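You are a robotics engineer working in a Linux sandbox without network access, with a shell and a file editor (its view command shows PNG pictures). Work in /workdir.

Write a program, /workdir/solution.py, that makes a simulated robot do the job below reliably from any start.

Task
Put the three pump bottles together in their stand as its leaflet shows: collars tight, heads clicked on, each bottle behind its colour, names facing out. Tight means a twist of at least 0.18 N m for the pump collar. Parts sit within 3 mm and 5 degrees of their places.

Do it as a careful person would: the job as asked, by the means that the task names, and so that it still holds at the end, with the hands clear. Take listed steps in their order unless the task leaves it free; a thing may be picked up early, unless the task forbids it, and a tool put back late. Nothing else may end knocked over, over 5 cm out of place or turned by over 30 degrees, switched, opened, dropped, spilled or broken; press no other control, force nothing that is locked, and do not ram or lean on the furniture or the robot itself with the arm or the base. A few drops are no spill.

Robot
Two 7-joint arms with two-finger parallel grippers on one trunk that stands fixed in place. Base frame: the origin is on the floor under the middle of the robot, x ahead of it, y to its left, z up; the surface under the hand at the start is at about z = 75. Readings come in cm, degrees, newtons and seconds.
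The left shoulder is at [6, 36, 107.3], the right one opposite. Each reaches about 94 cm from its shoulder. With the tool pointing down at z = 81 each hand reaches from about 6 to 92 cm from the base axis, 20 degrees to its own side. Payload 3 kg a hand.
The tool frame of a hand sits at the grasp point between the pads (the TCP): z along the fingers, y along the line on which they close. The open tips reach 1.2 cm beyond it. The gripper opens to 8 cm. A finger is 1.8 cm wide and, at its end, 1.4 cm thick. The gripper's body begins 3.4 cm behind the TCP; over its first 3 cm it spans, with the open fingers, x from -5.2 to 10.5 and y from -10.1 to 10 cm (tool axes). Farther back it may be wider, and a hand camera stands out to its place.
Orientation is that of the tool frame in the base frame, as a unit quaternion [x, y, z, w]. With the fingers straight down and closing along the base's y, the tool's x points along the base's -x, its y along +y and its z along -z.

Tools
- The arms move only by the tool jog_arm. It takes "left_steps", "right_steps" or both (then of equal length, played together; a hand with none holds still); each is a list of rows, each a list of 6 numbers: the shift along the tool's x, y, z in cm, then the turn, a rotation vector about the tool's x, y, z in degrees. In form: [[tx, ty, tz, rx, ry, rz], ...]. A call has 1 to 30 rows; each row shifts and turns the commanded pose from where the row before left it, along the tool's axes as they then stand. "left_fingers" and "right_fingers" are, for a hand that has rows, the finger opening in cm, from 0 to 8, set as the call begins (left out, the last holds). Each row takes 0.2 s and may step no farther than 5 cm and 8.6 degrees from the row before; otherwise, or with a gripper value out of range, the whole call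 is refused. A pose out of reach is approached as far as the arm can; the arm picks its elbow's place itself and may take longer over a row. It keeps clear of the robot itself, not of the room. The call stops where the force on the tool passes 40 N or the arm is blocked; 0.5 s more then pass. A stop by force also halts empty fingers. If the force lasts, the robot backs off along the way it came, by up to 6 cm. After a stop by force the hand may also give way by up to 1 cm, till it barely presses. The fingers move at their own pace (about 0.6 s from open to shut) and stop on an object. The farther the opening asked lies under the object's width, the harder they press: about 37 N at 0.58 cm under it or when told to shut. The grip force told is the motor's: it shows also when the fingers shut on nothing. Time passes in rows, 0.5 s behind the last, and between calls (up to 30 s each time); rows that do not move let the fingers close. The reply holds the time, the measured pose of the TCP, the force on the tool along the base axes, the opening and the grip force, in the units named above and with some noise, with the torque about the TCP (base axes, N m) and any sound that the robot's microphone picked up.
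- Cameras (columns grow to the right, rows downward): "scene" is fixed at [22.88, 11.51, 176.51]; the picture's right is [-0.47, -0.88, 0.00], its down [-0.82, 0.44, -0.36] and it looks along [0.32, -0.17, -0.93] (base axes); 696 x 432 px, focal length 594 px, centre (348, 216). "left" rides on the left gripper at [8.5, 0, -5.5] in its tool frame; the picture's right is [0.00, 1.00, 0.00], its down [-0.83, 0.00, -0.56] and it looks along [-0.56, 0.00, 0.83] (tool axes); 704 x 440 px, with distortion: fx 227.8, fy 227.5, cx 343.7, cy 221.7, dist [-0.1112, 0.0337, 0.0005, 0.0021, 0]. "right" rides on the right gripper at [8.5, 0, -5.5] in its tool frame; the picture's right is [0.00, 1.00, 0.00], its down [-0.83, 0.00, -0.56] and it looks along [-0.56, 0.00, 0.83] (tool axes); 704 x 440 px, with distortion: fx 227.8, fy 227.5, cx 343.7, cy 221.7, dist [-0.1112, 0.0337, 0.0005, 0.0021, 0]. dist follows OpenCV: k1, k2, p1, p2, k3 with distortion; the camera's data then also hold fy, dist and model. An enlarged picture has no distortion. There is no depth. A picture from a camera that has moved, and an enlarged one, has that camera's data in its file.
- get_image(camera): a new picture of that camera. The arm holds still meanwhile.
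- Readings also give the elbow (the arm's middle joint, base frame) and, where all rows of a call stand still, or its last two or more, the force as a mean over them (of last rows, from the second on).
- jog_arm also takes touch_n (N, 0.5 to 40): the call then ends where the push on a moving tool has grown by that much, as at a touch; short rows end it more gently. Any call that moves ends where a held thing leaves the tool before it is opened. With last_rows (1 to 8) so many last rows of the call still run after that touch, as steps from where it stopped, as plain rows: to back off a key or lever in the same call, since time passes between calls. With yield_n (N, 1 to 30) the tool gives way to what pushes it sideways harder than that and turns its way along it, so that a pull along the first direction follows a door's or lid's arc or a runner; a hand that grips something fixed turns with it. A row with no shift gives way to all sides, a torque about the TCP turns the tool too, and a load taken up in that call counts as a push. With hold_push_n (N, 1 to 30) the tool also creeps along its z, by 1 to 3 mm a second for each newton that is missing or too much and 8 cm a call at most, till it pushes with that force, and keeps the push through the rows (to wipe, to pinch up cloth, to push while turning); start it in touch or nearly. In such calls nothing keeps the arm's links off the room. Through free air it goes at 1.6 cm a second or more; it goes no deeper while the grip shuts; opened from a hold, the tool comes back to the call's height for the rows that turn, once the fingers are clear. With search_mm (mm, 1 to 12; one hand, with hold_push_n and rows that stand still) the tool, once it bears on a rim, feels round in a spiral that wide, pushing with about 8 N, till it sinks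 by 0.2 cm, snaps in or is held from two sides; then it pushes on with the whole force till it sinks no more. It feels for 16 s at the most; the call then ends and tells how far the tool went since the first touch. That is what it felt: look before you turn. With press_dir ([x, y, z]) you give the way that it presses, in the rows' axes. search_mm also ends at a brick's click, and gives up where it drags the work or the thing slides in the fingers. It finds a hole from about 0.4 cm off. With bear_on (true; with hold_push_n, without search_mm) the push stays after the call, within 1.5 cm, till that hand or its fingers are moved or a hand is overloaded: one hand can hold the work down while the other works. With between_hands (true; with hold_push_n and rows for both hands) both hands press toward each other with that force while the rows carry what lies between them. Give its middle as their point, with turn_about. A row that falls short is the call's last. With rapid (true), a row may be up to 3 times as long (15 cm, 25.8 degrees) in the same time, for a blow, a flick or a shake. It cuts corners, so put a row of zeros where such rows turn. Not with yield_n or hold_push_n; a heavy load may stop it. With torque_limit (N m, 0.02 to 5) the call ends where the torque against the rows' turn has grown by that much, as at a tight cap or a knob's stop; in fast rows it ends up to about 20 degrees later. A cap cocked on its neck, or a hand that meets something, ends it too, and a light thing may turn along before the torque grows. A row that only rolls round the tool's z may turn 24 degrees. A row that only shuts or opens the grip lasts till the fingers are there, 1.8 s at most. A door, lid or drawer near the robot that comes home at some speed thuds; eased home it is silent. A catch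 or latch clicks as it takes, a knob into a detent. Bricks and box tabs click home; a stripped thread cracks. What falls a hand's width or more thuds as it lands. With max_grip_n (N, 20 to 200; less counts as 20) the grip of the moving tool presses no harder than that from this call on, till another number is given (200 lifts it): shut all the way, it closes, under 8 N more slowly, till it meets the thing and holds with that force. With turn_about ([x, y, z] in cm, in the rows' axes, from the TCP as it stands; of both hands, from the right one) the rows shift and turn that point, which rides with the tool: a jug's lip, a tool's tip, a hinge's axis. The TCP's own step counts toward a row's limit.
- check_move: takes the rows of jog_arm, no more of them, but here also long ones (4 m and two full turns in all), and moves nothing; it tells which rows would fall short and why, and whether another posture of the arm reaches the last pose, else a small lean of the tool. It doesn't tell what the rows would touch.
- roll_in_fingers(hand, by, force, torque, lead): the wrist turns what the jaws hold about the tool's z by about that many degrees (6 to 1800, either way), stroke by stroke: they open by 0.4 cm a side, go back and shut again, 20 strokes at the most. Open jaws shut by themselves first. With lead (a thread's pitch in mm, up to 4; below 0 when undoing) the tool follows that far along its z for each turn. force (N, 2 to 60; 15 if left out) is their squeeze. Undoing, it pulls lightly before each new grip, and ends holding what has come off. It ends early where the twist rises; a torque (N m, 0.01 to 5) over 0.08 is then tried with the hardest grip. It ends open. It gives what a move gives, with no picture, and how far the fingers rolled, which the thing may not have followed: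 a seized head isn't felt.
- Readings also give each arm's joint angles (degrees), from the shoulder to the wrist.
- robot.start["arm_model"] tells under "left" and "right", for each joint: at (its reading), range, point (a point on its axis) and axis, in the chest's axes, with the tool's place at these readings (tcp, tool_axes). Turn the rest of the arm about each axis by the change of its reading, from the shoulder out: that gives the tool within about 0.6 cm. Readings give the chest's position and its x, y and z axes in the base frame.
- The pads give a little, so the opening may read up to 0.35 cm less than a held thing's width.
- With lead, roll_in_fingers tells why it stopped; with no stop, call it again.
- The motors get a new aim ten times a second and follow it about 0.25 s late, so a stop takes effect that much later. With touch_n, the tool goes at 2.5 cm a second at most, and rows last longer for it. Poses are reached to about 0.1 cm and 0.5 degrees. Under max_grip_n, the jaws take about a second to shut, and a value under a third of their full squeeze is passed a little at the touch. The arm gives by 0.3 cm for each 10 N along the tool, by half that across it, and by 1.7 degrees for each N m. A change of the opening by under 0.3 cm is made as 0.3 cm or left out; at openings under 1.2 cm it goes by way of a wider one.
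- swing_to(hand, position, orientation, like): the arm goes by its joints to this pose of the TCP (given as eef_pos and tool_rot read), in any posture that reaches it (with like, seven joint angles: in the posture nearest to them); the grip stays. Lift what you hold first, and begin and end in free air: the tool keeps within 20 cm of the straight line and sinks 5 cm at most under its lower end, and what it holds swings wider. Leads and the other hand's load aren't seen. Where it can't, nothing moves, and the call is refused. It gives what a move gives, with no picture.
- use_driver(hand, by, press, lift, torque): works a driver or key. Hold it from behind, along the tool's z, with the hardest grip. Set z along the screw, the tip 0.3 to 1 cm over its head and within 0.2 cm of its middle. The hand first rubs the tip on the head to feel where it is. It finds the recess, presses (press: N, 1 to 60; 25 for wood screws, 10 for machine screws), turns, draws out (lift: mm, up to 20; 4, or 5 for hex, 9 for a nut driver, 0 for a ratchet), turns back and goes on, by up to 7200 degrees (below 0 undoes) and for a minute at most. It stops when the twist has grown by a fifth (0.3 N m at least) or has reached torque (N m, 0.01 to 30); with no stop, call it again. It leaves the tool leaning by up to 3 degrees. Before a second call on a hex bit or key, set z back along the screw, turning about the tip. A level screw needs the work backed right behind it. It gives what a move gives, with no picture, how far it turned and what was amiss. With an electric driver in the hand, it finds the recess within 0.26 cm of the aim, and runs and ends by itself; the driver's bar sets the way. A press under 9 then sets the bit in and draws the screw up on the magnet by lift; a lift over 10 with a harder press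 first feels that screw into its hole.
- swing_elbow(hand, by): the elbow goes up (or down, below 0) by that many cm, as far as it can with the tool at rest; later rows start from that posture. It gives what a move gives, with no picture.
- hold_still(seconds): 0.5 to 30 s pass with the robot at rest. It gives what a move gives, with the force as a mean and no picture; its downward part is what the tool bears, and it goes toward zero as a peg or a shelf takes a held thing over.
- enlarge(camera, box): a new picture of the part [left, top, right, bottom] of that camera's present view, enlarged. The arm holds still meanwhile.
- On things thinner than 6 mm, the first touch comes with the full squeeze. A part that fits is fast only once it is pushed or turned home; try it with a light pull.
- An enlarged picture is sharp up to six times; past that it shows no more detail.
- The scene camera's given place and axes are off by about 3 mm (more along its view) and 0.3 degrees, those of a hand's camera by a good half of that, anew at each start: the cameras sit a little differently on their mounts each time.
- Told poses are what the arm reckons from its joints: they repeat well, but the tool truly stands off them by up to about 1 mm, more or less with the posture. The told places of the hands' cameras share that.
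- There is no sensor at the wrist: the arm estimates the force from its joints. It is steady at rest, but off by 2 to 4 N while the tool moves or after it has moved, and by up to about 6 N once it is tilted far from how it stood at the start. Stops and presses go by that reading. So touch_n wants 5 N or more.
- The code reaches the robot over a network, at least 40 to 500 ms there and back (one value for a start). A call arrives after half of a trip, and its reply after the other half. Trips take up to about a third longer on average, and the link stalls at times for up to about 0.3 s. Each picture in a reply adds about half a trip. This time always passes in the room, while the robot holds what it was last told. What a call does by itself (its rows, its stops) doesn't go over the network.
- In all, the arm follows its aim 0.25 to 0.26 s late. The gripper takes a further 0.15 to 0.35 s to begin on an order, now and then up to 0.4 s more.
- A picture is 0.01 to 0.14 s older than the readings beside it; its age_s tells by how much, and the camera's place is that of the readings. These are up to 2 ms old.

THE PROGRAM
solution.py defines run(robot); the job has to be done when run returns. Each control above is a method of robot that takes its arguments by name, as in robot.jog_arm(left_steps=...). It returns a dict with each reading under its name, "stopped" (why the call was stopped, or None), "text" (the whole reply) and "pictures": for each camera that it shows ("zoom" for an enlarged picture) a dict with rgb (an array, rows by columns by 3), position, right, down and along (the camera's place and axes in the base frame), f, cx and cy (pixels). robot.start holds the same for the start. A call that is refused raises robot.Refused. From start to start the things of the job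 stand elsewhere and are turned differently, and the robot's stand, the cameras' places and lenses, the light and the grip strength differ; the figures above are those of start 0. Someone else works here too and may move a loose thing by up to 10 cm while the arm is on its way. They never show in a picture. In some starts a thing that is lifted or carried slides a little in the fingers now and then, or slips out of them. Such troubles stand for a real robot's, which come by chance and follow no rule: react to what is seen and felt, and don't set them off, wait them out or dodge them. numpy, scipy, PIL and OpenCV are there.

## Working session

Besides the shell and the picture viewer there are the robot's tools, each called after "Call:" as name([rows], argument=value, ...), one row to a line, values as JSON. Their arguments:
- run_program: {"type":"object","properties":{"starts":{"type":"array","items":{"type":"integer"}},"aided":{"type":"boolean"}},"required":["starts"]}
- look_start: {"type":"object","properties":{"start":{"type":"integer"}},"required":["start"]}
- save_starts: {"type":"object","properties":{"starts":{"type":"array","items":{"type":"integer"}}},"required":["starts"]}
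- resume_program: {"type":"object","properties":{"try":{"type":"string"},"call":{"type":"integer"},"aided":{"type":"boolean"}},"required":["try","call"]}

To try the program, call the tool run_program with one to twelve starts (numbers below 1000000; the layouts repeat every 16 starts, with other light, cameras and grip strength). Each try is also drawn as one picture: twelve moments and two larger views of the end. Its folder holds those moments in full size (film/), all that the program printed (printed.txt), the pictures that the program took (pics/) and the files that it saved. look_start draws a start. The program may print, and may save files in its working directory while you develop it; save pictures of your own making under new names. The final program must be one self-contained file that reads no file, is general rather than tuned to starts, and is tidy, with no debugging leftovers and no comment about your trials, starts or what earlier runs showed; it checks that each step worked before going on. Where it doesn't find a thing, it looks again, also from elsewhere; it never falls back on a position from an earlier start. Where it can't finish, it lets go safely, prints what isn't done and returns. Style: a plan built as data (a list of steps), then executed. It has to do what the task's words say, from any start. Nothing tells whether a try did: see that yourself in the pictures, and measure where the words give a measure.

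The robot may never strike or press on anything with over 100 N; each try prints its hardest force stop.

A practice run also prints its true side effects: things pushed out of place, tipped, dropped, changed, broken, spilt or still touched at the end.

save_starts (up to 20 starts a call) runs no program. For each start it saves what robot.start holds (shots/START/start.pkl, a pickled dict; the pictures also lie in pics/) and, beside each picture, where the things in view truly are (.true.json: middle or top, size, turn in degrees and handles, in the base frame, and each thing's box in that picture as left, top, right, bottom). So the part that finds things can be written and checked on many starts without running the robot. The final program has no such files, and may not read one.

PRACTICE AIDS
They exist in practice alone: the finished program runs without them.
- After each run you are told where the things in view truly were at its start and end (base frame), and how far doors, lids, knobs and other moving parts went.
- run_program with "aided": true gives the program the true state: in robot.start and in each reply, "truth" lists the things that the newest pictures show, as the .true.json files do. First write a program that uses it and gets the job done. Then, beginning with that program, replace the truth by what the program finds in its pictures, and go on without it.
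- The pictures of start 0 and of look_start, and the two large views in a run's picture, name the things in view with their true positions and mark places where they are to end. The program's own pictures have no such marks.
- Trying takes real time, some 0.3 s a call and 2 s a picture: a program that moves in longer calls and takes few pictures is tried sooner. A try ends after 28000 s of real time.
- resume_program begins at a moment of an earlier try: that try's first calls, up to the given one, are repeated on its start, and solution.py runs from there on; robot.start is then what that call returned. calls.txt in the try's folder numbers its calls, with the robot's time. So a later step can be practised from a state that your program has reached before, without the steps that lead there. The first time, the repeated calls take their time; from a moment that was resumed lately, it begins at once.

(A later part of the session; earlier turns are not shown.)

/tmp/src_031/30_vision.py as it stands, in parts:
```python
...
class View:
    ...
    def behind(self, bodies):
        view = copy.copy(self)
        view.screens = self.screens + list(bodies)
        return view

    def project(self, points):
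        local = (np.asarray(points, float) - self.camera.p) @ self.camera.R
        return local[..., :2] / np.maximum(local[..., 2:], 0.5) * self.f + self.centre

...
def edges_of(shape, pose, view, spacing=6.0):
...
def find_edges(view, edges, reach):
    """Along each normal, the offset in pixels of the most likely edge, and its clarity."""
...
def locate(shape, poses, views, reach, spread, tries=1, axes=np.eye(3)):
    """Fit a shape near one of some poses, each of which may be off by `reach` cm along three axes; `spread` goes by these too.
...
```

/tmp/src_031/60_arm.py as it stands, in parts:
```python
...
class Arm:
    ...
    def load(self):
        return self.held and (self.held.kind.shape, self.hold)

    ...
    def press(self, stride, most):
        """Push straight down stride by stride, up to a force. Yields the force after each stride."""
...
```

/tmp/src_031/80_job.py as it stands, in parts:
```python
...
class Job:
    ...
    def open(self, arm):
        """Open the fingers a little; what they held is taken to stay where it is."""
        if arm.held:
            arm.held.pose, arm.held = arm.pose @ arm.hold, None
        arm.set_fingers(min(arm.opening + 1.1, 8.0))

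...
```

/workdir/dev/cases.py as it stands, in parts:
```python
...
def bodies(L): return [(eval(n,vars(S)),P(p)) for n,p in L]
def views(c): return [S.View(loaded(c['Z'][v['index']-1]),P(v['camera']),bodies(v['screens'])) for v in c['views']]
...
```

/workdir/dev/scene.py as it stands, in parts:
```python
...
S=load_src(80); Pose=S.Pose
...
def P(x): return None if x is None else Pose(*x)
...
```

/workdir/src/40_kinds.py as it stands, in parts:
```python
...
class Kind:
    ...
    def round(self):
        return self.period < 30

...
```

View /workdir/v/a.png

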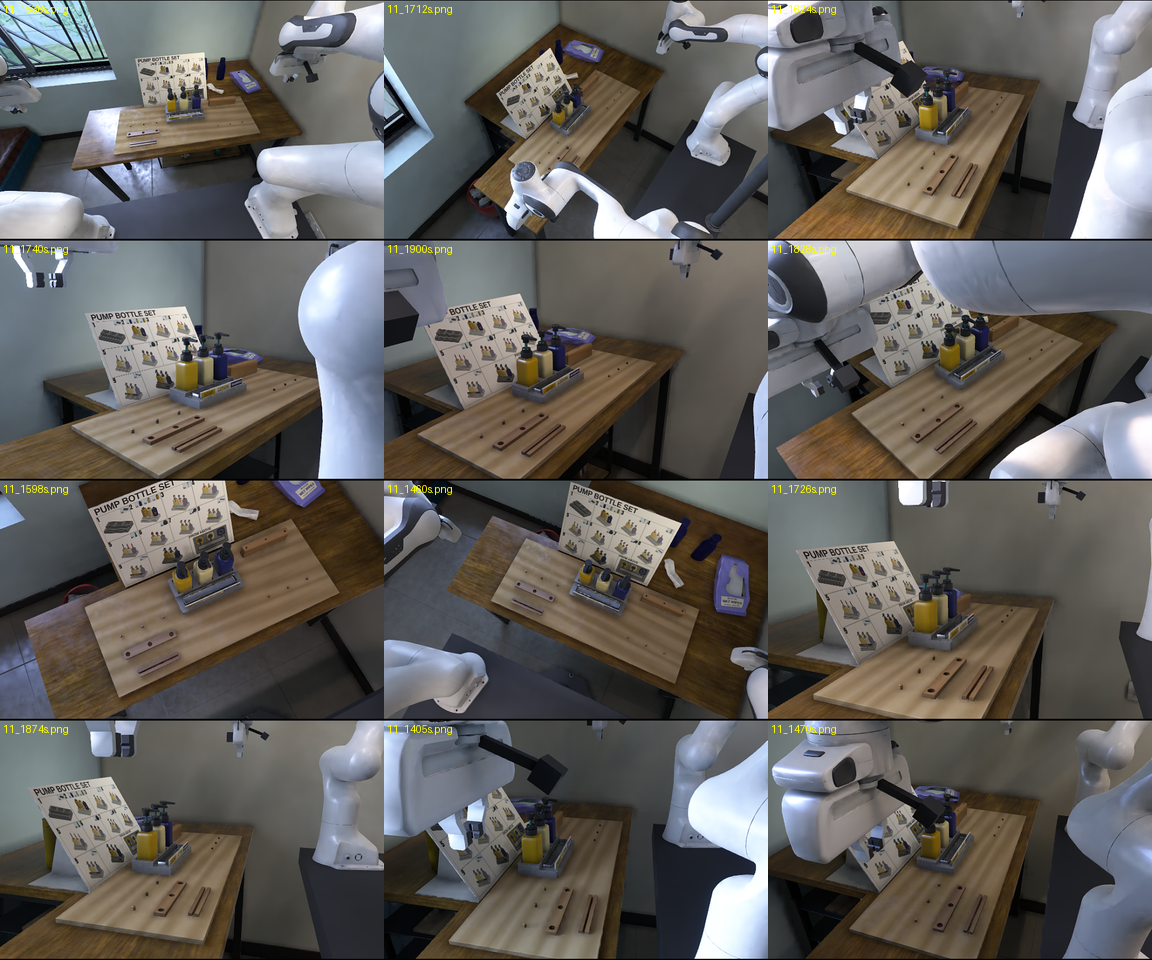

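```bash
cd /workdir; for d in runs/032_start*; do echo -n "${d: -3} twist: "; grep " twist " $d/log.txt | awk '{printf "%s:%.2f ", $5, $7-$8}'; echo -n " snaps: "; grep -c "press.*True" $d/log.txt; done; grep -n -B12 -A14 "TROUBLE" runs/032_start147/log.txt | cut -c1-220
```

```text
144 twist: the:0.00 8:0.35 the:0.00 2:0.53 the:0.00 4:0.28  snaps: 3
145 twist: the:0.00 6:0.39 the:0.00 9:0.39 the:0.00 7:0.54  snaps: 3
146 twist: the:0.00 11:0.39 the:0.00 2:0.38 the:0.00 3:0.48  snaps: 3
147 twist: the:0.00 4:0.30 the:0.00 2:0.51 the:0.00 2:0.44  snaps: 3
148 twist: the:0.00 1:0.30 the:0.00 1:0.46 the:0.00 2:0.51  snaps: 3
149 twist: the:0.00 1:0.38 the:0.00 1:0.42 the:0.00 2:0.47  snaps: 3
150 twist: the:0.00 0:0.30 the:0.00 11:0.22 13:0.41 the:0.00 1:0.36  snaps: 3
151 twist: the:0.00 6:0.40 the:0.00 1:0.41 the:0.00 1:0.42  snaps: 3
152 twist: the:0.00 2:0.36 the:0.00 3:0.59 the:0.00 2:0.49  snaps: 3
153 twist: the:0.00 7:0.41 the:0.00 1:0.39 the:0.00 2:0.33  snaps: 3
154 twist: the:0.00 5:0.44 the:0.00 3:0.55 the:0.00 2:0.47  snaps: 3
155 twist: the:0.00 1:0.50 the:0.00 1:0.43 the:0.00 1:0.31  snaps: 3
450-[923 p152 1426s] press [63.61 -3.9  95.08] [-1.6  0.1 14.8] False
451-[924 p152 1428s] press [63.61 -3.94 95.02] [-0.6  0.2 15.4] False
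452-[925 p152 1429s] press [63.62 -3.92 94.83] [ 0.4  0.3 14.4] False
453-[926 p152 1430s] press [63.64 -3.92 94.73] [ 0.5  0.6 14.9] True
454-[930 p152 1435s] route right [[63.6, -3.9, 99.3], [69.6, -4.0, 99.3], [69.6, -4.0, 98.8]] 0
455-[935 p153 1440s] route right [[63.6, -4.0, 97.3]] 0
456-[938 p154 1442s] relocated collar <[63.66 -4.   88.16] yaw 0.0 lean 0.5> moved [0.07 0.05 0.05] 0 0.72 
457-[938 p154 1442s] relocated collar <[63.66 -4.   87.98] yaw 0.0 lean 0.5> moved [ 0.07  0.05 -0.12] 0.30 0.81 
458-[938 p154 1442s] relocated head <[63.69 -3.93 92.56] yaw 0.2 lean 0.5> moved [0.05 0.09 0.06] 1.05 0.89 
459-[938 p154 1442s] CHECK click on the head (middle) <[0.05 0.09 0.06] yaw 0.2 lean 0.1> spin 0.17 end 0.06
460-[938 p154 1442s] STEP click on the head (right)
461-[938 p154 1442s] blockers head []
462:[938 p154 1442s] TROUBLE click on the head (right) neither hand can take the head
463-[938 p154 1442s] STEP click on the head (right)
464-[938 p154 1442s] route right [[63.6, -4.0, 99.3], [59.9, -9.0, 104.2]] 0
465-[941 p155 1448s] route right [[50.4, -17.0, 104.2]] 0
466-[943 p156 1450s] route right [[59.9, -31.0, 104.2]] 0
467-[945 p157 1453s] route right [[50.4, -41.0, 104.2]] 0
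468-[947 p158 1456s] route right [[42.0, -51.9, 110.0]] 0
469-[948 p158 1458s] route left [[59.9, 1.0, 104.2]] 0
470-[950 p159 1461s] route left [[50.4, 9.0, 104.2]] 0
471-[952 p160 1464s] route left [[59.9, 23.0, 104.2]] 0
472-[954 p161 1466s] route left [[50.4, 33.0, 104.2]] 0
473-[956 p162 1468s] found stand [(0.35, [63.7, -4.0, 76.3], 1), (0.14, [63.7, 2.7, 76.3], 1)]
474-[956 p162 1468s] found head [(0.66, [47.3, -38.0, 76.2], 0), (0.16, [47.3, -36.8, 77.5], 90)]
475-[956 p162 1468s] route left [[42.0, 52.0, 110.0]] 0
476-[958 p162 1477s] transfer head <[ 47.34 -37.97  76.21] yaw 53.2 lean 0.0> right cost 0.00 open 4.20 height 0.00
```

```bash
cd /workdir; grep -n -A60 "STEP put in the drip tray" runs/032_start149/log.txt | grep -v route | cut -c1-220 | head -50; grep "CHECK.*bottle" runs/032_*/log.txt | awk '{print}' | grep -E "0\.2[0-9]|lean 2" | cut -c1-200
```

```text
523:[1017 p162 1588s] STEP put in the drip tray
525-[1020 p162 1595s] transfer drip tray <[34.9  -3.38 76.22] yaw 175.3 lean 0.0> left cost 0.00 open 1.30 height 0.00
530-[1034 p165 1616s] relocated drip tray <[35.26 -3.21 76.05] yaw 175.3 lean 1.4> moved [ 0.35  0.17 -0.17] 0 0.96 
531-[1039 p165 1623s] settled 2 [ 0.01 -0.01 -0.05] 0.38
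532-[1040 p165 1625s] gripped drip tray 0.27 [ 5.2 -1.2  6.1]
535-[1052 p169 1637s] hold drip tray kept [ 0.06  0.06 -0.05] 0.48 slid [ 0.17  0.02 -0.17] 1.01 [0.97 0.99] 
536-[1052 p169 1637s] relocated stand <[58.76  1.1  76.21] yaw -0.1 lean 0.2> moved [0.13 0.09 0.08] 0 0.95 
537-[1057 p169 1647s] settled 3 [-0.    0.   -0.01] 0.24
538-[1058 p169 1648s] stop left stopped in row 6 (left hand): the force on the tool changed by as much as was asked; the c [52.26 -7.67 80.9 ] for [52.22 -7.91 80.06] [ 5.7 -1.   0. ]
539-[1058 p169 1648s] inserted drip tray height 0.72 end 0.00 [ 5.7 -1.   0. ] 
542-[1068 p173 1657s] hold drip tray kept [ 0.   -0.01 -0.01] 0.39 slid [ 0.08 -0.02  0.01] 0.96 [0.98 0.98] 
543-[1068 p173 1657s] relocated stand <[58.78  1.07 76.2 ] yaw -0.2 lean 0.1> moved [ 0.02 -0.02 -0.01] 0 0.95 
544-[1074 p173 1668s] settled 3 [ 0.05  0.02 -0.01] 0.47
545-[1075 p173 1670s] stop left stopped in row 5 (left hand): the force on the tool changed by as much as was asked; the c [52.26 -7.74 80.92] for [52.21 -7.95 79.93] [ 5.7 -1.7  0.6]
546-[1075 p173 1670s] inserted drip tray height 0.88 end 0.00 [ 5.7 -1.7  0.6] 
549-[1085 p177 1679s] hold drip tray kept [-0.01 -0.01  0.01] 0.36 slid [ 0.06 -0.01  0.05] 0.87 [0.97 0.97] 
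550-[1085 p177 1679s] relocated stand <[58.77  1.08 76.2 ] yaw -0.2 lean 0.1> moved [-0.01  0.   -0.01] 0 0.93 
551-[1091 p177 1689s] settled 3 [ 0.   -0.05  0.01] 0.15
552-[1092 p177 1691s] stop left stopped in row 5 (left hand): the force on the tool changed by as much as was asked; the c [52.21 -7.96 80.91] for [52.21 -8.14 79.9 ] [ 6.6 -1.8  0.5]
553-[1092 p177 1691s] inserted drip tray height 0.88 end 0.00 [ 6.6 -1.8  0.5] 
556-[1102 p181 1700s] hold drip tray kept [-0.04  0.03  0.01] 0.32 slid [-0.    0.01 -0.11] 0.64 [0.99 0.99] 
557-[1102 p181 1700s] relocated stand <[58.75  1.09 76.24] yaw -0.2 lean 0.1> moved [-0.02  0.02  0.04] 0 0.95 
558-[1108 p181 1710s] settled 3 [ 0.07  0.05 -0.06] 0.16
559-[1109 p181 1713s] stop left stopped in row 10 (left hand): the force on the tool changed by as much as was asked; the  [52.24 -7.64 80.19] for [52.19 -7.77 79.96] [ 7.6  1.6 -1.2]
560-[1109 p181 1713s] inserted drip tray height 0.09 end 0.00 [ 7.6  1.6 -1.2] 
564-[1124 p184 1734s] relocated stand <[58.81  0.99 76.13] yaw -0.3 lean 0.7> moved [ 0.06 -0.1  -0.11] 0 0.93 
565-[1124 p184 1734s] relocated drip tray <[53.48  0.9  77.68] yaw 179.9 lean 1.1> moved [-0.03 -0.13  0.02] 0.75 0.97 
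566-[1124 p184 1734s] CHECK put in the drip tray <[-0.03 -0.13  0.02] yaw -179.8 lean 1.7> spin 0.22 end 0.04
567-[1124 p184 1734s] STEP put in the name strip
569-[1130 p185 1743s] names 1.00 1.43
570-[1131 p185 1743s] transfer name strip <[38.41 26.   76.3 ] yaw -0.1 lean 0.0> left cost 0.00 open 2.00 height 0.00
574-[1142 p188 1755s] relocated name strip <[38.47 25.97 76.13] yaw -0.1 lean 0.0> moved [ 0.06 -0.02 -0.17] 0 0.98 
575-[1149 p188 1766s] settled 3 [ 0.04 -0.04  0.02] 0.35
576-[1150 p188 1767s] gripped name strip 0.34 [-1.8  3.5  1.3]
579-[1161 p192 1777s] hold name strip kept [ 0.08  0.01 -0.01] 0.47 slid [ 0.13  0.01 -0.  ] 0.15 [0.99 0.99] 
580-[1161 p192 1777s] relocated stand <[58.72  0.87 76.21] yaw -0.0 lean 0.2> moved [-0.09 -0.12  0.08] 0 0.96 
583-[1168 p193 1793s] sighted name strip stand [-0.01  0.14 -0.09] 0.92 part [0.   0.03 0.03] 0.23 0.95 
runs/032_start145/log.txt:[112 p28 176s] CHECK put in the cream bottle <[-0.    0.07  0.05] yaw -0.3 lean 0.5> spin -0.29 end 0.07
runs/032_start150/log.txt:[154 p36 193s] CHECK put in the blue bottle <[-0.27  0.01  0.  ] yaw 1.8 lean 2.4> spin 1.79 end 0.02
runs/032_start152/log.txt:[147 p31 208s] CHECK put in the cream bottle <[ 0.04 -0.07  0.09] yaw -0.2 lean 0.2> spin -0.22 end 0.09
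runs/032_start153/log.txt:[105 p28 161s] CHECK put in the cream bottle <[-0.1   0.07  0.1 ] yaw -0.2 lean 0.3> spin -0.20 end 0.10
```

```bash
cd /workdir; grep -H "TROUBLE.*left the tool" runs/0{1,2,3}*/log.txt | sed -E 's#runs/##; s#/log.txt:# #; s#: stopped in row.*##' | cut -c1-140; echo; for r in $(ls runs | cut -c1-3 | sort -u | tail -16); do echo -n "$r:$(ls -d runs/${r}_* | wc -l) "; done
```

```text
021_start34 [123 p26 178s] TROUBLE put in the blue bottle the left arm stopped
022_start33 [86 p22 152s] TROUBLE put in the cream bottle the left arm stopped
024_start65 [430 p97 524s] TROUBLE put in the spring (left) the left arm stopped
024_start79 [1056 p186 1506s] TROUBLE put in the name strip the left arm stopped
025_start84 [339 p69 411s] TROUBLE put in the spring (left) the left arm stopped
025_start95 [1138 p183 1645s] TROUBLE put in the drip tray the right arm stopped
026_start95 [126 p30 181s] TROUBLE put in the blue bottle the left arm stopped
028_start114 [127 p30 168s] TROUBLE put in the blue bottle the left arm stopped
028_start118 [965 p170 1249s] TROUBLE tighten the collar (right) the right arm stopped
028_start120 [662 p121 755s] TROUBLE tighten the collar (left) the right arm stopped
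030_start137 [621 p155 805s] TROUBLE put in the piston (left) the left arm stopped
030_start139 [84 p22 119s] TROUBLE put in the cream bottle the left arm stopped
030_start139 [1097 p175 1458s] TROUBLE put in the drip tray the left arm stopped
030_start141 [308 p57 405s] TROUBLE put in the chamber (right) the right arm stopped
030_start142 [133 p30 159s] TROUBLE put in the blue bottle the left arm stopped
030_start142 [1088 p185 1362s] TROUBLE put in the drip tray the right arm stopped
030_start143 [44 p14 93s] TROUBLE put in the amber bottle the left arm stopped
031_start131 [337 p65 410s] TROUBLE put in the name strip the left arm stopped
031_start131 [385 p77 467s] TROUBLE put in the name strip the left arm stopped
031_start131 [447 p97 554s] TROUBLE put in the name strip the left arm stopped
031_start141 [118 p25 167s] TROUBLE put in the cream bottle the left arm stopped
032_start148 [45 p14 87s] TROUBLE put in the amber bottle the right arm stopped
032_start148 [76 p24 130s] TROUBLE put in the amber bottle the left arm stopped

017:1 018:12 019:2 020:2 021:4 022:8 023:12 024:6 025:6 026:4 027:4 028:12 029:4 030:12 031:4 032:12 
```

```bash
cd /workdir; cat > dev/pitch.py <<'E'
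import re,glob,numpy as np,collections
D=collections.defaultdict(list)
for f in glob.glob('/workdir/runs/03[02]*/log.txt')+glob.glob('/workdir/runs/028*/log.txt'):
    for l in open(f):
        m=re.search(r'CHECK (.*?) <\[(.*?)\] yaw',l)
        if m: D[m[1]].append([*map(float,m[2].split())])
for k,v in D.items(): print(k,len(v),np.median(v,0).round(2),np.std(v,0).round(2))
E
./py dev/pitch.py; ls shots | head -3; python3 - <<'E'
import json,glob
f=sorted(glob.glob('/workdir/shots/*/pics/*.true.json'))[0]
d=json.load(open(f)); print(f); print(str(d)[:1500])
E
```

```text
put in the amber bottle 36 [-0.01 -0.02 -0.04] [0.06 0.03 0.03]
put in the cream bottle 38 [ 0.01 -0.02  0.05] [0.04 0.05 0.04]
put in the blue bottle 36 [-0.04  0.01 -0.07] [0.06 0.02 0.04]
put in the chamber (left) 36 [-0.06 -0.02  0.  ] [0.07 0.04 0.03]
put in the chamber (middle) 36 [-0.07 -0.02  0.  ] [0.07 0.04 0.05]
put in the chamber (right) 35 [-0.07 -0.01  0.  ] [0.05 0.04 0.02]
put in the spring (left) 35 [0. 0. 0.] [0. 0. 0.]
put in the spring (middle) 35 [0. 0. 0.] [0. 0. 0.]
put in the spring (right) 35 [0. 0. 0.] [0. 0. 0.]
put in the piston (left) 35 [-0.03 -0.01  0.01] [0.06 0.03 0.06]
put in the piston (middle) 35 [-0.01 -0.01  0.03] [0.06 0.03 0.05]
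put in the piston (right) 36 [-0.02 -0.   -0.02] [0.06 0.03 0.19]
tighten the collar (left) 35 [-0.01  0.   -0.09] [0.03 0.03 0.04]
tighten the collar (middle) 35 [-0.01  0.   -0.07] [0.03 0.03 0.04]
tighten the collar (right) 34 [-0.01 -0.   -0.08] [0.02 0.01 0.04]
click on the head (left) 34 [0.04 0.   0.06] [0.04 0.04 0.08]
click on the head (middle) 35 [0.02 0.   0.07] [0.05 0.05 0.08]
click on the head (right) 38 [0.   0.01 0.08] [0.06 0.05 0.12]
put in the drip tray 35 [ 0.06 -0.04 -0.07] [0.04 0.09 0.1 ]
put in the name strip 35 [ 0.01  0.1  -0.12] [0.07 0.07 0.07]
0
1
10
/workdir/shots/0/pics/000_left.true.json
{'time_s': 0.0, 'things': [{'name': 'refill bottle', 'centre': [66.0, 8.5, 82.4], 'size': [5.2, 5.2, 12.4], 'yaw': -90.0, 'tilt': 0, 'foot_top_z': [76.2, 88.6], 'box': [211, 188, 271, 257]}, {'name': 'pump chamber', 'centre': [66.0, -26.5, 82.5], 'size': [2.6, 2.6, 12.6], 'yaw': -90.0, 'tilt': 0, 'foot_top_z': [76.2, 88.8], 'box': [-74, 215, 45, 257]}, {'name': 'pump spring', 'centre': [51.9, 2.8, 77.7], 'size': [1.3, 1.2, 3.0], 'yaw': -165.0, 'tilt': 0, 'foot_top_z': [76.2, 79.2], 'box': [182, 112, 202, 126]}, {'name': 'pump piston', 'centre': [56.8, 5.5, 78.3], 'size': [1.4, 1.4, 4.2], 'yaw': -48.0, 'tilt': 0, 'foot_top_z': [76.2, 80.4], 'box': [209, 145, 229, 161]}, {'name': 'refill bottle', 'centre': [66.0, 16.9, 82.4], 'size': [5.2, 5.2, 12.4], 'yaw': -86.0, 'tilt': 0, 'foot_top_z': [76.2, 88.6], 'box': [271, 187, 319, 257]}, {'name': 'pump chamber', 'centre': [66.0, -34.0, 82.5], 'size': [2.6, 2.6, 12.6], 'yaw': -90.0, 'tilt': 0, 'foot_top_z': [76.2, 88.8], 'box': [-80, 215, -12, 242]}, {'name': 'pump spring', 'centre': [41.2, 20.8, 77.7], 'size': [1.3, 1.2, 3.0], 'yaw': 23.0, 'tilt': 0, 'foot_top_z': [76.2, 79.2], 'box': [310, 3, 324, 24]}, {'name':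 'pump piston', 'centre': [40.6, 17.7, 78.3], 'size': [1.4, 1.4, 4.2], 'yaw': -146.0, 'tilt': 0, 'foot_top_z': [76.2, 80.4], 'box': [279, -4, 298, 19]}, {'name': 'refill bottle', 'centre': [65.5, 26.5, 82.4], 'size': [5.2, 5.2, 12.4], 'yaw': -82.0, 'tilt': 0, 'foot_top_z': [76.2, 88.6], 'box': [344, 184, 384, 254]}, {'name':
```

```bash
cd /workdir; cat > dev/pitch2.py <<'E'
import pickle,glob,sys,numpy as np
def replies(r):
    h=open(r+'/replies.pkl','rb')
    while True:
        try: yield pickle.load(h)
        except Exception: return
for r in sorted(glob.glob('/workdir/runs/02[3-7]*'))[:22]:
    out=[];last=None
    for n,(name,kw,q) in enumerate(replies(r)):
        t=[x for x in (q.get('truth') or []) if x['name']=='refill bottle' and abs(x['centre'][2]-83.2)<0.06]
        if len(t)==3:
            ys=sorted(x['centre'][1] for x in t); k=(round(ys[0]-ys[1],1),round(ys[2]-ys[1],1))
            if k!=last: out.append((n,k)); last=k
    print(r[-12:],out[:7])
E
./py dev/pitch2.py
```

```text
/023_start48 []
/023_start49 []
/023_start50 []
/023_start51 []
/023_start52 []
/023_start53 []
/023_start54 []
/023_start55 []
/023_start56 []
/023_start57 []
/023_start58 []
/023_start59 []
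/024_start65 [(144, (-7.5, 7.3)), (535, (-6.4, 6.3)), (734, (-6.5, 6.3)), (786, (-6.4, 6.4))]
/024_start70 [(145, (-7.5, 7.3)), (146, (-7.4, 7.3)), (435, (-7.3, 7.4)), (439, (-7.4, 7.4))]
/024_start72 [(167, (-7.5, 7.4)), (168, (-7.4, 7.4)), (604, (-7.4, 7.3)), (752, (-7.4, 7.4)), (771, (-7.4, 7.3)), (775, (-7.4, 7.4)), (789, (-7.4, 7.3))]
/024_start73 [(130, (-7.5, 7.5)), (175, (-7.5, 7.4)), (214, (-7.4, 7.5)), (584, (-7.4, 7.4)), (591, (-7.4, 7.5)), (606, (-7.4, 7.4)), (609, (-7.4, 7.5))]
/024_start76 [(180, (-7.6, 7.3)), (261, (-7.5, 7.4)), (417, (-7.4, 7.5)), (891, (-7.5, 7.4)), (892, (-7.4, 7.5)), (945, (-7.5, 7.4)), (946, (-7.4, 7.5))]
/024_start79 [(141, (-7.4, 7.5)), (622, (-7.4, 7.4)), (749, (-7.5, 7.4)), (753, (-7.4, 7.4)), (871, (-7.3, 7.5)), (874, (-7.4, 7.4)), (875, (-7.3, 7.5))]
/025_start81 [(153, (-7.3, 7.5)), (487, (-7.3, 7.6)), (488, (-7.3, 7.5)), (670, (-7.3, 7.6)), (671, (-7.3, 7.5)), (683, (-7.3, 7.6)), (690, (-7.3, 7.5))]
/025_start84 [(147, (-7.5, 7.4)), (195, (-7.5, 7.3)), (245, (-7.6, 7.2)), (528, (-7.6, 7.3)), (529, (-7.6, 7.2)), (727, (-7.6, 7.3)), (802, (-7.5, 7.4))]
/025_start86 [(146, (-7.5, 7.5)), (147, (-7.4, 7.5)), (191, (-7.4, 7.4)), (724, (-7.4, 7.5)), (730, (-7.4, 7.4))]
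/025_start88 [(175, (-7.4, 7.6)), (502, (-7.4, 7.5)), (503, (-7.4, 7.6)), (697, (-7.4, 7.5)), (698, (-7.4, 7.6)), (704, (-7.4, 7.5)), (741, (-7.4, 7.4))]
```

```bash
cd /workdir; python3 - <<'E'
import json,glob
f=sorted(glob.glob('/workdir/shots/*/pics/*.true.json'))[0]
d=json.load(open(f)); print(d.keys()); print({k:v for k,v in d.items() if k!='things'}); print(set(t['name'] for t in d['things']))
E
cat dev/cases.py; sed -n 1,250p src/30_vision.py
```

```text
dict_keys(['time_s', 'things'])
{'time_s': 0.0}
{'pump chamber', 'pump collar', 'drip tray', 'refill bottle', 'pump head', 'pump piston', 'pump spring', 'name strip'}
from scene import *
def load(run):
    R=replies(run); Z=[r for n,k,r in R if n=='enlarge']; out=[];h=open(f'/workdir/runs/{run}/cases.pkl','rb')
    while True:
        try: c=pickle.load(h); c['Z']=Z; c['run']=run; out.append(c)
        except Exception: return out
def bodies(L): return [(eval(n,vars(S)),P(p)) for n,p in L]
def views(c): return [S.View(loaded(c['Z'][v['index']-1]),P(v['camera']),bodies(v['screens'])) for v in c['views']]
KINDS={k.name:k for k in S.KIT}
_N={'amber bottle':'refill bottle','cream bottle':'refill bottle','blue bottle':'refill bottle','drip tray':'drip tray','name strip':'name strip'}
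def true_of(c,pose):
    kind=KINDS[c['kind']]; m=pose(kind.shape.middle); tt=[t for t in c['truth'] or [] if t['name']==_N.get(kind.name,'pump '+kind.name)]
    if not tt: return None
    t=min(tt,key=lambda t:np.linalg.norm(m-t['centre'])); return t if np.linalg.norm(m-t['centre'])<1.5 else None


# ---------------------------------------------------------------- pictures and model fitting

# An enlarged picture draws things a little smaller than its stated focal length says.
FOCAL_SCALE = 0.994


def camera_of(picture):
    u, _, v = np.linalg.svd(np.column_stack([picture[k] for k in ("right", "down", "along")]))
    return Pose(picture["position"], u @ v)


class View:
    """An undistorted picture with its camera's pose; `screens` are the bodies that block the sight."""

    def __init__(self, picture, camera, screens=()):
        self.rgb = np.asarray(picture["rgb"], np.float32)
        self.camera = camera
        self.f = FOCAL_SCALE * picture["f"]
        self.centre = np.array([picture["cx"], picture["cy"]], float) - 0.5
        self.size = np.array(self.rgb.shape[1::-1])
        self.screens = list(screens)
        self._smooth, self._tensor = {}, {}

    def behind(self, bodies):
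        view = copy.copy(self)
        view.screens = self.screens + list(bodies)
        return view

    def project(self, points):
        local = (np.asarray(points, float) - self.camera.p) @ self.camera.R
        return local[..., :2] / np.maximum(local[..., 2:], 0.5) * self.f + self.centre

    def scale(self, point):
        """Pixels per cm at a point."""
        return self.f / max((point - self.camera.p) @ self.camera.R[:, 2], 1.0)

    def shows(self, points, border=3):
        pixels = self.project(points)
        seen = np.all((pixels >= border) & (pixels <= self.size - 1 - border), axis=-1)
        seen &= (points - self.camera.p) @ self.camera.R[:, 2] > 1
        for shape, pose in self.screens:
            back = pose.inverse()
            seen &= ~shape.hides(back(points), back(self.camera.p))
        return seen

    def smooth(self, blur):
        if blur not in self._smooth:
            self._smooth[blur] = cv2.GaussianBlur(self.rgb, (0, 0), blur)
        return self._smooth[blur]

    def colours(self, pixels, blur=1.0):
        image, where = self.smooth(blur), np.moveaxis(np.asarray(pixels)[..., ::-1], -1, 0)
        return np.stack([map_coordinates(image[..., c], where, order=1, mode="nearest") for c in range(3)], axis=-1)

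    def tensor(self, blur):
        """Per pixel, the three terms that give the squared relative contrast in any direction."""
        if blur not in self._tensor:
            image = self.smooth(blur)
            level = (image.mean(axis=2, keepdims=True) + 25) * 8 / math.hypot(blur, 1)
            gx, gy = (cv2.Sobel(image, cv2.CV_32F, *d) / level for d in ((1, 0), (0, 1)))
            self._tensor[blur] = np.stack([(gx * gx).mean(2), (gx * gy).mean(2), (gy * gy).mean(2)], axis=-1)
        return self._tensor[blur]

    def mask(self, bodies):
        mask = np.zeros(self.size[::-1], np.uint8)
        for points in (pose(solid.points) for shape, pose in bodies for solid in shape.solids):
            points = points[(points - self.camera.p) @ self.camera.R[:, 2] > 0.5]
            if len(points) > 2:
                cv2.fillConvexPoly(mask, cv2.convexHull((self.project(points) * 16).round().astype(np.int32)), 1, shift=4)
        return mask

    @cached_property
    def tints(self):
        """Per pixel: lightness, blueness and greenness."""
        red, green, blue = np.moveaxis(np.log(self.smooth(1.0) + 4), -1, 0)
        return np.dstack([(red + green + blue) / 3, blue - red, green - (red + blue) / 2])

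    def sample(self, image, points):
        """The values of an image at the pixels of points; NaN outside the picture."""
        columns, rows = np.moveaxis(self.project(points).round().astype(int), -1, 0)
        inside = (columns >= 0) & (columns < self.size[0]) & (rows >= 0) & (rows < self.size[1])
        values = image[rows * inside, columns * inside]
        values[~inside] = np.nan
        return values


@dataclass
class Edges:
    """Sample points on the edges of a shape that a view should show."""
    local: np.ndarray
    pixels: np.ndarray
    normals: np.ndarray
    outline: np.ndarray


def edges_of(shape, pose, view, spacing=6.0):
    spacing = max(spacing / view.scale(pose(shape.middle)), shape.radius / 90)
    lines = list(shape.marks)
    for solid in shape.solids + shape.holes:
        lines += [np.vstack([solid.rings[k], solid.rings[k][:1]]) for k in solid.creases]
    for solid in shape.solids:
        hull = cv2.convexHull(view.project(pose(solid.points)).astype(np.float32), returnPoints=False)[:, 0]
        stretch = []
        for a, b in zip(hull, np.roll(hull, -1)):
            if solid.ring_of[a] != solid.ring_of[b] or solid.ring_of[a] not in solid.creases:
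                stretch += [b] if stretch else [a, b]
            elif stretch:
                lines.append(solid.points[stretch])
                stretch = []
        if stretch:
            lines.append(solid.points[stretch])
    local, directions = (np.vstack(part) for part in zip(*(along(line, spacing) for line in lines)))
    keep = view.shows(pose(local)) & ~shape.hides(local, pose.inverse()(view.camera.p))
    local, directions = local[keep], directions[keep]
    pixels = view.project(pose(local))
    tangents = unit(view.project(pose(local + 0.01 * directions)) - pixels)
    normals = tangents[:, ::-1] * (1, -1)
    mask = view.mask([(shape, pose)])
    ahead, behind = (mask[tuple((pixels + s * normals).round().astype(int).clip(0, view.size - 1).T[::-1])] for s in (2.5, -2.5))
    normals[ahead > behind] *= -1
    return Edges(local, pixels, normals, ahead != behind)


def contrast(view, pixels, normals, blur):
    """How clearly, from 0 to 1, the picture has an edge of the given direction at each pixel."""
    columns, rows = (np.clip(pixels[..., k].round().astype(int), 0, view.size[k] - 1) for k in (0, 1))
    xx, xy, yy = np.moveaxis(view.tensor(blur)[rows, columns], -1, 0)
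    nx, ny = normals[..., 0], normals[..., 1]
    across = np.maximum(xx * nx * nx + 2 * xy * nx * ny + yy * ny * ny, 0)
    strength = np.maximum(np.sqrt(across) - 1.5 * np.sqrt(np.maximum(xx + yy - across, 0)), 0)
    return strength / (strength + 0.04)


def edge_scores(shape, pose, shifts, views, blur):
    """The edge support of a pose after each of many small shifts."""
    total, weight = np.zeros(len(shifts)), 1e-6
    for view in views:
        edges = edges_of(shape, pose, view, spacing=3.0 * blur)
        every = len(edges.local) // 200 + 1
        weights = np.where(edges.outline[::every], 1.0, 0.6)
        pixels = view.project(pose(edges.local[::every]) + shifts[:, None])
        total += contrast(view, pixels, edges.normals[::every], blur) @ weights
        weight += weights.sum()
    return total / weight


def find_edges(view, edges, reach):
    """Along each normal, the offset in pixels of the most likely edge, and its clarity."""
    blur = 1.0 if reach < 7 else 2.0
    steps = np.arange(-math.ceil(reach) - 2, math.ceil(reach) + 3.0)
    tangents = edges.normals[:, ::-1] * (1, -1)
    line = edges.pixels[:, None] + steps[:, None] * edges.normals[:, None]
    profile = np.mean([view.colours(line + s * tangents[:, None], blur) for s in (-1.5, 0, 1.5)], axis=0)
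    slope = np.sqrt(((profile[:, 2:] - profile[:, :-2]) ** 2).mean(axis=2)) / 2
    left, middle, right = slope[:, :-2], slope[:, 1:-1], slope[:, 2:]
    peaks = np.where((middle >= left) & (middle > right), middle, 0)
    best = (peaks * np.exp(-(steps[2:-2] / reach) ** 2)).argmax(axis=1)
    a, b, c, peak = (part[np.arange(len(best)), best] for part in (left, middle, right, peaks))
    offsets = steps[2:-2][best] + np.clip(0.5 * (a - c) / np.minimum(a - 2 * b + c, -1e-6), -0.5, 0.5)
    strength = np.maximum(peak * math.hypot(blur, 1) - 0.8, 0) / (profile.mean(axis=(1, 2)) + 25)
    return offsets, strength / (strength + 0.04)


def twisted(pose, twist, frame):
    """The pose shifted (cm) and turned (degrees) along the axes of a frame, about its origin."""
    return pose.turned(frame.R @ twist[3:], np.linalg.norm(twist[3:]), frame.p).shifted(frame.R @ twist[:3])


def edge_slopes(view, points, normals, frame):
    """Pixels that edge points move along their normals for each cm and degree of a twist."""
    local = (points - view.camera.p) @ view.camera.R
    depth = local[:, 2:]
    pull = np.hstack([normals, -(normals * local[:, :2]).sum(axis=1, keepdims=True) / depth]) * view.f / depth
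    pull = pull @ view.camera.R.T
    return np.hstack([pull @ frame.R, np.radians(np.cross(points - frame.p, pull)) @ frame.R])


def refine(shape, pose, views, spread, frame=None, reaches=(8, 5, 3, 2.5, 2.5)):
    """Fit a pose to the edges in views; `spread` tells how far it may be off in the six ways of `frame`.

    A seventh unknown lets the whole outline swell a little, so that this isn't taken for a change of distance.
    """
    frame = frame or Pose(pose(shape.middle), pose.R)
    stiffness = np.diag(1 / np.maximum([*spread, 0.015], 1e-4) ** 2)
    start, twist = pose, np.zeros(7)
    for reach in reaches:
        slopes, offsets, clarity = [], [], []
        for view in views:
            edges = edges_of(shape, pose, view)
            if len(edges.local):
                offset, clear = find_edges(view, edges, reach)
                swell = edges.outline * view.scale(pose(shape.middle))
                slopes.append(np.column_stack([edge_slopes(view, pose(edges.local), edges.normals, frame), swell]))
                offsets.append(offset - swell * twist[6])
                clarity.append(clear)
        if not slopes:
            break
        slopes, offsets, clarity = np.vstack(slopes), np.concatenate(offsets), np.concatenate(clarity)
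        step = np.zeros(7)
        for _ in range(4):
            weights = 0.2 * clarity / (1 + ((offsets - slopes @ step) / (0.35 * reach)) ** 2)
            weighted = slopes.T * weights
            step = np.linalg.solve(weighted @ slopes + stiffness, weighted @ offsets - stiffness @ twist)
        twist += step
        pose = twisted(start, twist[:6], frame)
    return pose


def support(shape, pose, views):
    """The share of a shape's edges (of its outline, mostly) that the views bear out."""
    total, weight = 0.0, 1e-6
    for view in views:
        edges = edges_of(shape, pose, view)
        if len(edges.local):
            slack = max(1.0, 0.03 * view.scale(pose(shape.middle)))
            clear = np.max([contrast(view, edges.pixels + s * slack * edges.normals, edges.normals, 1.0)
                            for s in (-1, -0.5, 0, 0.5, 1)], axis=0)
            weights = np.where(edges.outline, 1.0, 0.4)
            total += np.clip(clear / 0.5, 0, 1) @ weights
            weight += weights.sum()
    return total / weight


def locate(shape, poses, views, reach, spread, tries=1, axes=np.eye(3)):
    """Fit a shape near one of some poses, each of which may be off by `reach` cm along three axes; `spread` goes by these too.

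    With several tries, the first pose as it stands is tried as well.
    """
    scale = max(view.scale(poses[0](shape.middle)) for view in views)
    blur = float(np.clip(round(max(reach) * scale / 12), 1, 4))
    step = max(1.3 * blur / scale, max(reach) / 15)
    shifts = step * np.array(list(product(*(range(-round(r / step), round(r / step) + 1) for r in reach)))) @ axes.T
    scores = np.array([edge_scores(shape, pose, shifts, views, blur) for pose in poses])
    scores *= 1 - 0.1 * np.linalg.norm(shifts, axis=1) / max(reach)
    fits = [refine(shape, poses[0], views, spread, Pose(poses[0](shape.middle), axes), (5, 4, 3, 2.5))] if tries > 1 else []
    for _ in range(tries):
        which, shift = np.unravel_index(scores.argmax(), scores.shape)
        start = poses[which].shifted(shifts[shift])
        fits.append(refine(shape, start, views, spread, Pose(start(shape.middle), axes), (3 + 3 * blur, 3 + blur, 3, 2.5)))
        scores[which, np.linalg.norm(shifts - shifts[shift], axis=1) < 0.22] = 0
    return max(fits, key=lambda pose: support(shape, pose, views)) if tries > 1 else fits[0]
```

```bash
cd /workdir; cat dev/scene.py; cat > dev/pitch3.py <<'E'
from cases import *
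import glob,collections
res=collections.defaultdict(list)
for run in sorted(glob.glob('/workdir/runs/032_*')):
    cs=[c for c in load(run.split('/')[-1]) if c['what']=='relocate' and c['kind']=='stand'][:2]
    for c in cs:
        vs=[v.behind(bodies(c['others'])) for v in views(c)]
        pose=S.locate(S.STAND,[P(c['pose'])],vs,(0.5,0.5,0),(0.3,0.3,0.3,0.3,0.3,3),tries=3)
        for v in vs:
            e=S.edges_of(S.STAND,pose,v); off,cl=S.find_edges(v,e,5)
            for y0 in (-11.45,-10.22,-4.78,-2.72,2.72,4.78,10.22,11.45):
                k=(abs(e.local[:,1]-y0)<0.01)&(abs(e.local[:,2]-3.5)<0.01)&(abs(e.local[:,0])<2.4)&(cl>0.3)
                if k.sum()>4:
                    d=((v.project(pose(e.local[k]+(0,0.1,0)))-e.pixels[k])*e.normals[k]).sum(1)/0.1
                    res[y0].append(np.median(off[k]/d))
            for x0 in (-3.29,-2.72,2.72,3.53):
                k=(abs(e.local[:,0]-x0)<0.01)&(abs(e.local[:,2]-3.5)<0.01)&(cl>0.3)
                if k.sum()>4:
                    d=((v.project(pose(e.local[k]+(0.1,0,0)))-e.pixels[k])*e.normals[k]).sum(1)/0.1
                    res[100+x0].append(np.median(off[k]/d))
for y0 in sorted(res): print(round(y0,2),len(res[y0]),'->',round(y0+np.median(res[y0]),3),np.std(res[y0]).round(3))
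E
./py dev/pitch3.py
```

```text
import sys,pickle; sys.path.insert(0,'/workdir/dev')
from tools import *
S=load_src(80); Pose=S.Pose
class Fake:
    class Refused(Exception): pass
    def __init__(s):
        s.start=pickle.load(open('/workdir/runs/022_start32/replies.pkl','rb'))[2]
        for k in('left','right'): s.start['pictures'][k]['rgb']=np.zeros((440,704,3))
    def check_move(s,**k): return {'text':''}
def job0():
    j=S.Job(Fake())
    for a in j.arms: a.aim=a.pose=a.rest; a.opening=8.0
    return j
def synth(bx,by,upto,loose=()):
    j=job0(); b=j.bench; b.board=Pose((bx,by,76.2)); b.stand.pose=b.board@Pose((8.26,0,0))
    for a in j.arms: a.rest.p[1]=max(a.rest.p[1],by-48)
    for st in S.PLAN[:upto]:
        t=b.loose(st.kind)[0]; t.pose=b.seat(st); b.placed[st]=t
    for kind,pose in loose:
        next(t for t in b.loose(kind) if not t.pose).pose=pose
    return j
def states(run):
    out=[];h=open(f'/workdir/runs/{run}/states.pkl','rb')
    while True:
        try: out.append(pickle.load(h))
        except Exception: return out
def P(x): return None if x is None else Pose(*x)
def from_state(st):
    j=job0(); b=j.bench; b.board=P(st['board'])
    for a in j.arms: a.rest.p[1]=max(a.rest.p[1],b.board.p[1]-48)
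    for t,p in zip(b.things,st['things']): t.pose=P(p)
    b.placed={S.PLAN[k]:b.things[v] for k,v in st['placed'].items()}
    for a,(aim,o,q) in zip(j.arms,st['arms']): a.aim=a.pose=P(aim); a.opening=o; a.joints=q
    return j
def at(x,y,z=76.2,yaw=0): return Pose((x,y,z),S.turn(S.Z,yaw))
def why(j,thing,step):
    pl=j.planner; goal=j.bench.seat(step)
    for arm in j.arms:
        for g in thing.kind.grips:
            if g.cost>=3: continue
            pk=pl.ranked(arm,g,thing.kind.likenesses(thing.pose)); pt=pl.ranked(arm,g,thing.kind.likenesses(goal))
            gr=pl.grasps(arm,thing,g) if pk else []; rl=list(S.islice(pl.releases(arm,thing,g,goal,step.rim,max(step.fall,step.stop)),2)) if pt else []
            print(arm.side,'cost %.1f'%g.cost,g.tool.p.round(1),'picks',[round(c,1) for c,_ in pk[:2]],'puts',[round(c,1) for c,_ in pt[:2]],'grasps',len(gr),'releases',[round(h,1) for _,h in rl])
import json
def truth(n):
    d=json.load(open(f'/workdir/shots/{n%16}/pics/000_scene.true.json')); return d['things']
def layout(n,upto=0):
    """a job with the true layout n, steps before `upto` done"""
    T=truth(n); ch=[t for t in T if t['name']=='pump chamber']; c=np.mean([t['centre'] for t in ch],0)
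    bx,by=c[0]-10.5,c[1]+25; loose=[]; bott=[S.AMBER,S.CREAM,S.BLUE]
    K={'pump chamber':S.CHAMBER_KIND,'pump spring':S.SPRING_KIND,'pump piston':S.PISTON_KIND,'drip tray':S.TRAY_KIND,'name strip':S.STRIP_KIND}
    for t in T:
        k=bott.pop(0) if t['name']=='refill bottle' else K.get(t['name'])
        if k:
            R=S.turn(S.Z,t['yaw']+90)@S.turn(S.Y,t['tilt']); loose.append((k,Pose(np.array(t['centre'])-R@k.shape.middle,R)))
    for i in(-1,0,1):
        loose+=[(S.COLLAR_KIND,at(bx+1.5,by-25+7.5*i)),(S.HEAD_KIND,at(bx-7,by-25+7.5*i))]
    used=[st.kind for st in S.PLAN[:upto]]; keep=[]
    for k,p in loose:
        if k in used: used.remove(k)
        else: keep.append((k,p))
    return synth(bx,by,upto,keep)
-4.78 14 -> -4.761 0.021
-2.72 38 -> -2.707 0.019
2.72 48 -> 2.725 0.016
4.78 36 -> 4.741 0.013
10.22 36 -> 10.206 0.019
11.45 47 -> 11.452 0.025
96.71 46 -> 96.706 0.015
97.28 48 -> 97.283 0.01
102.72 48 -> 102.707 0.021
103.53 48 -> 103.535 0.026
```

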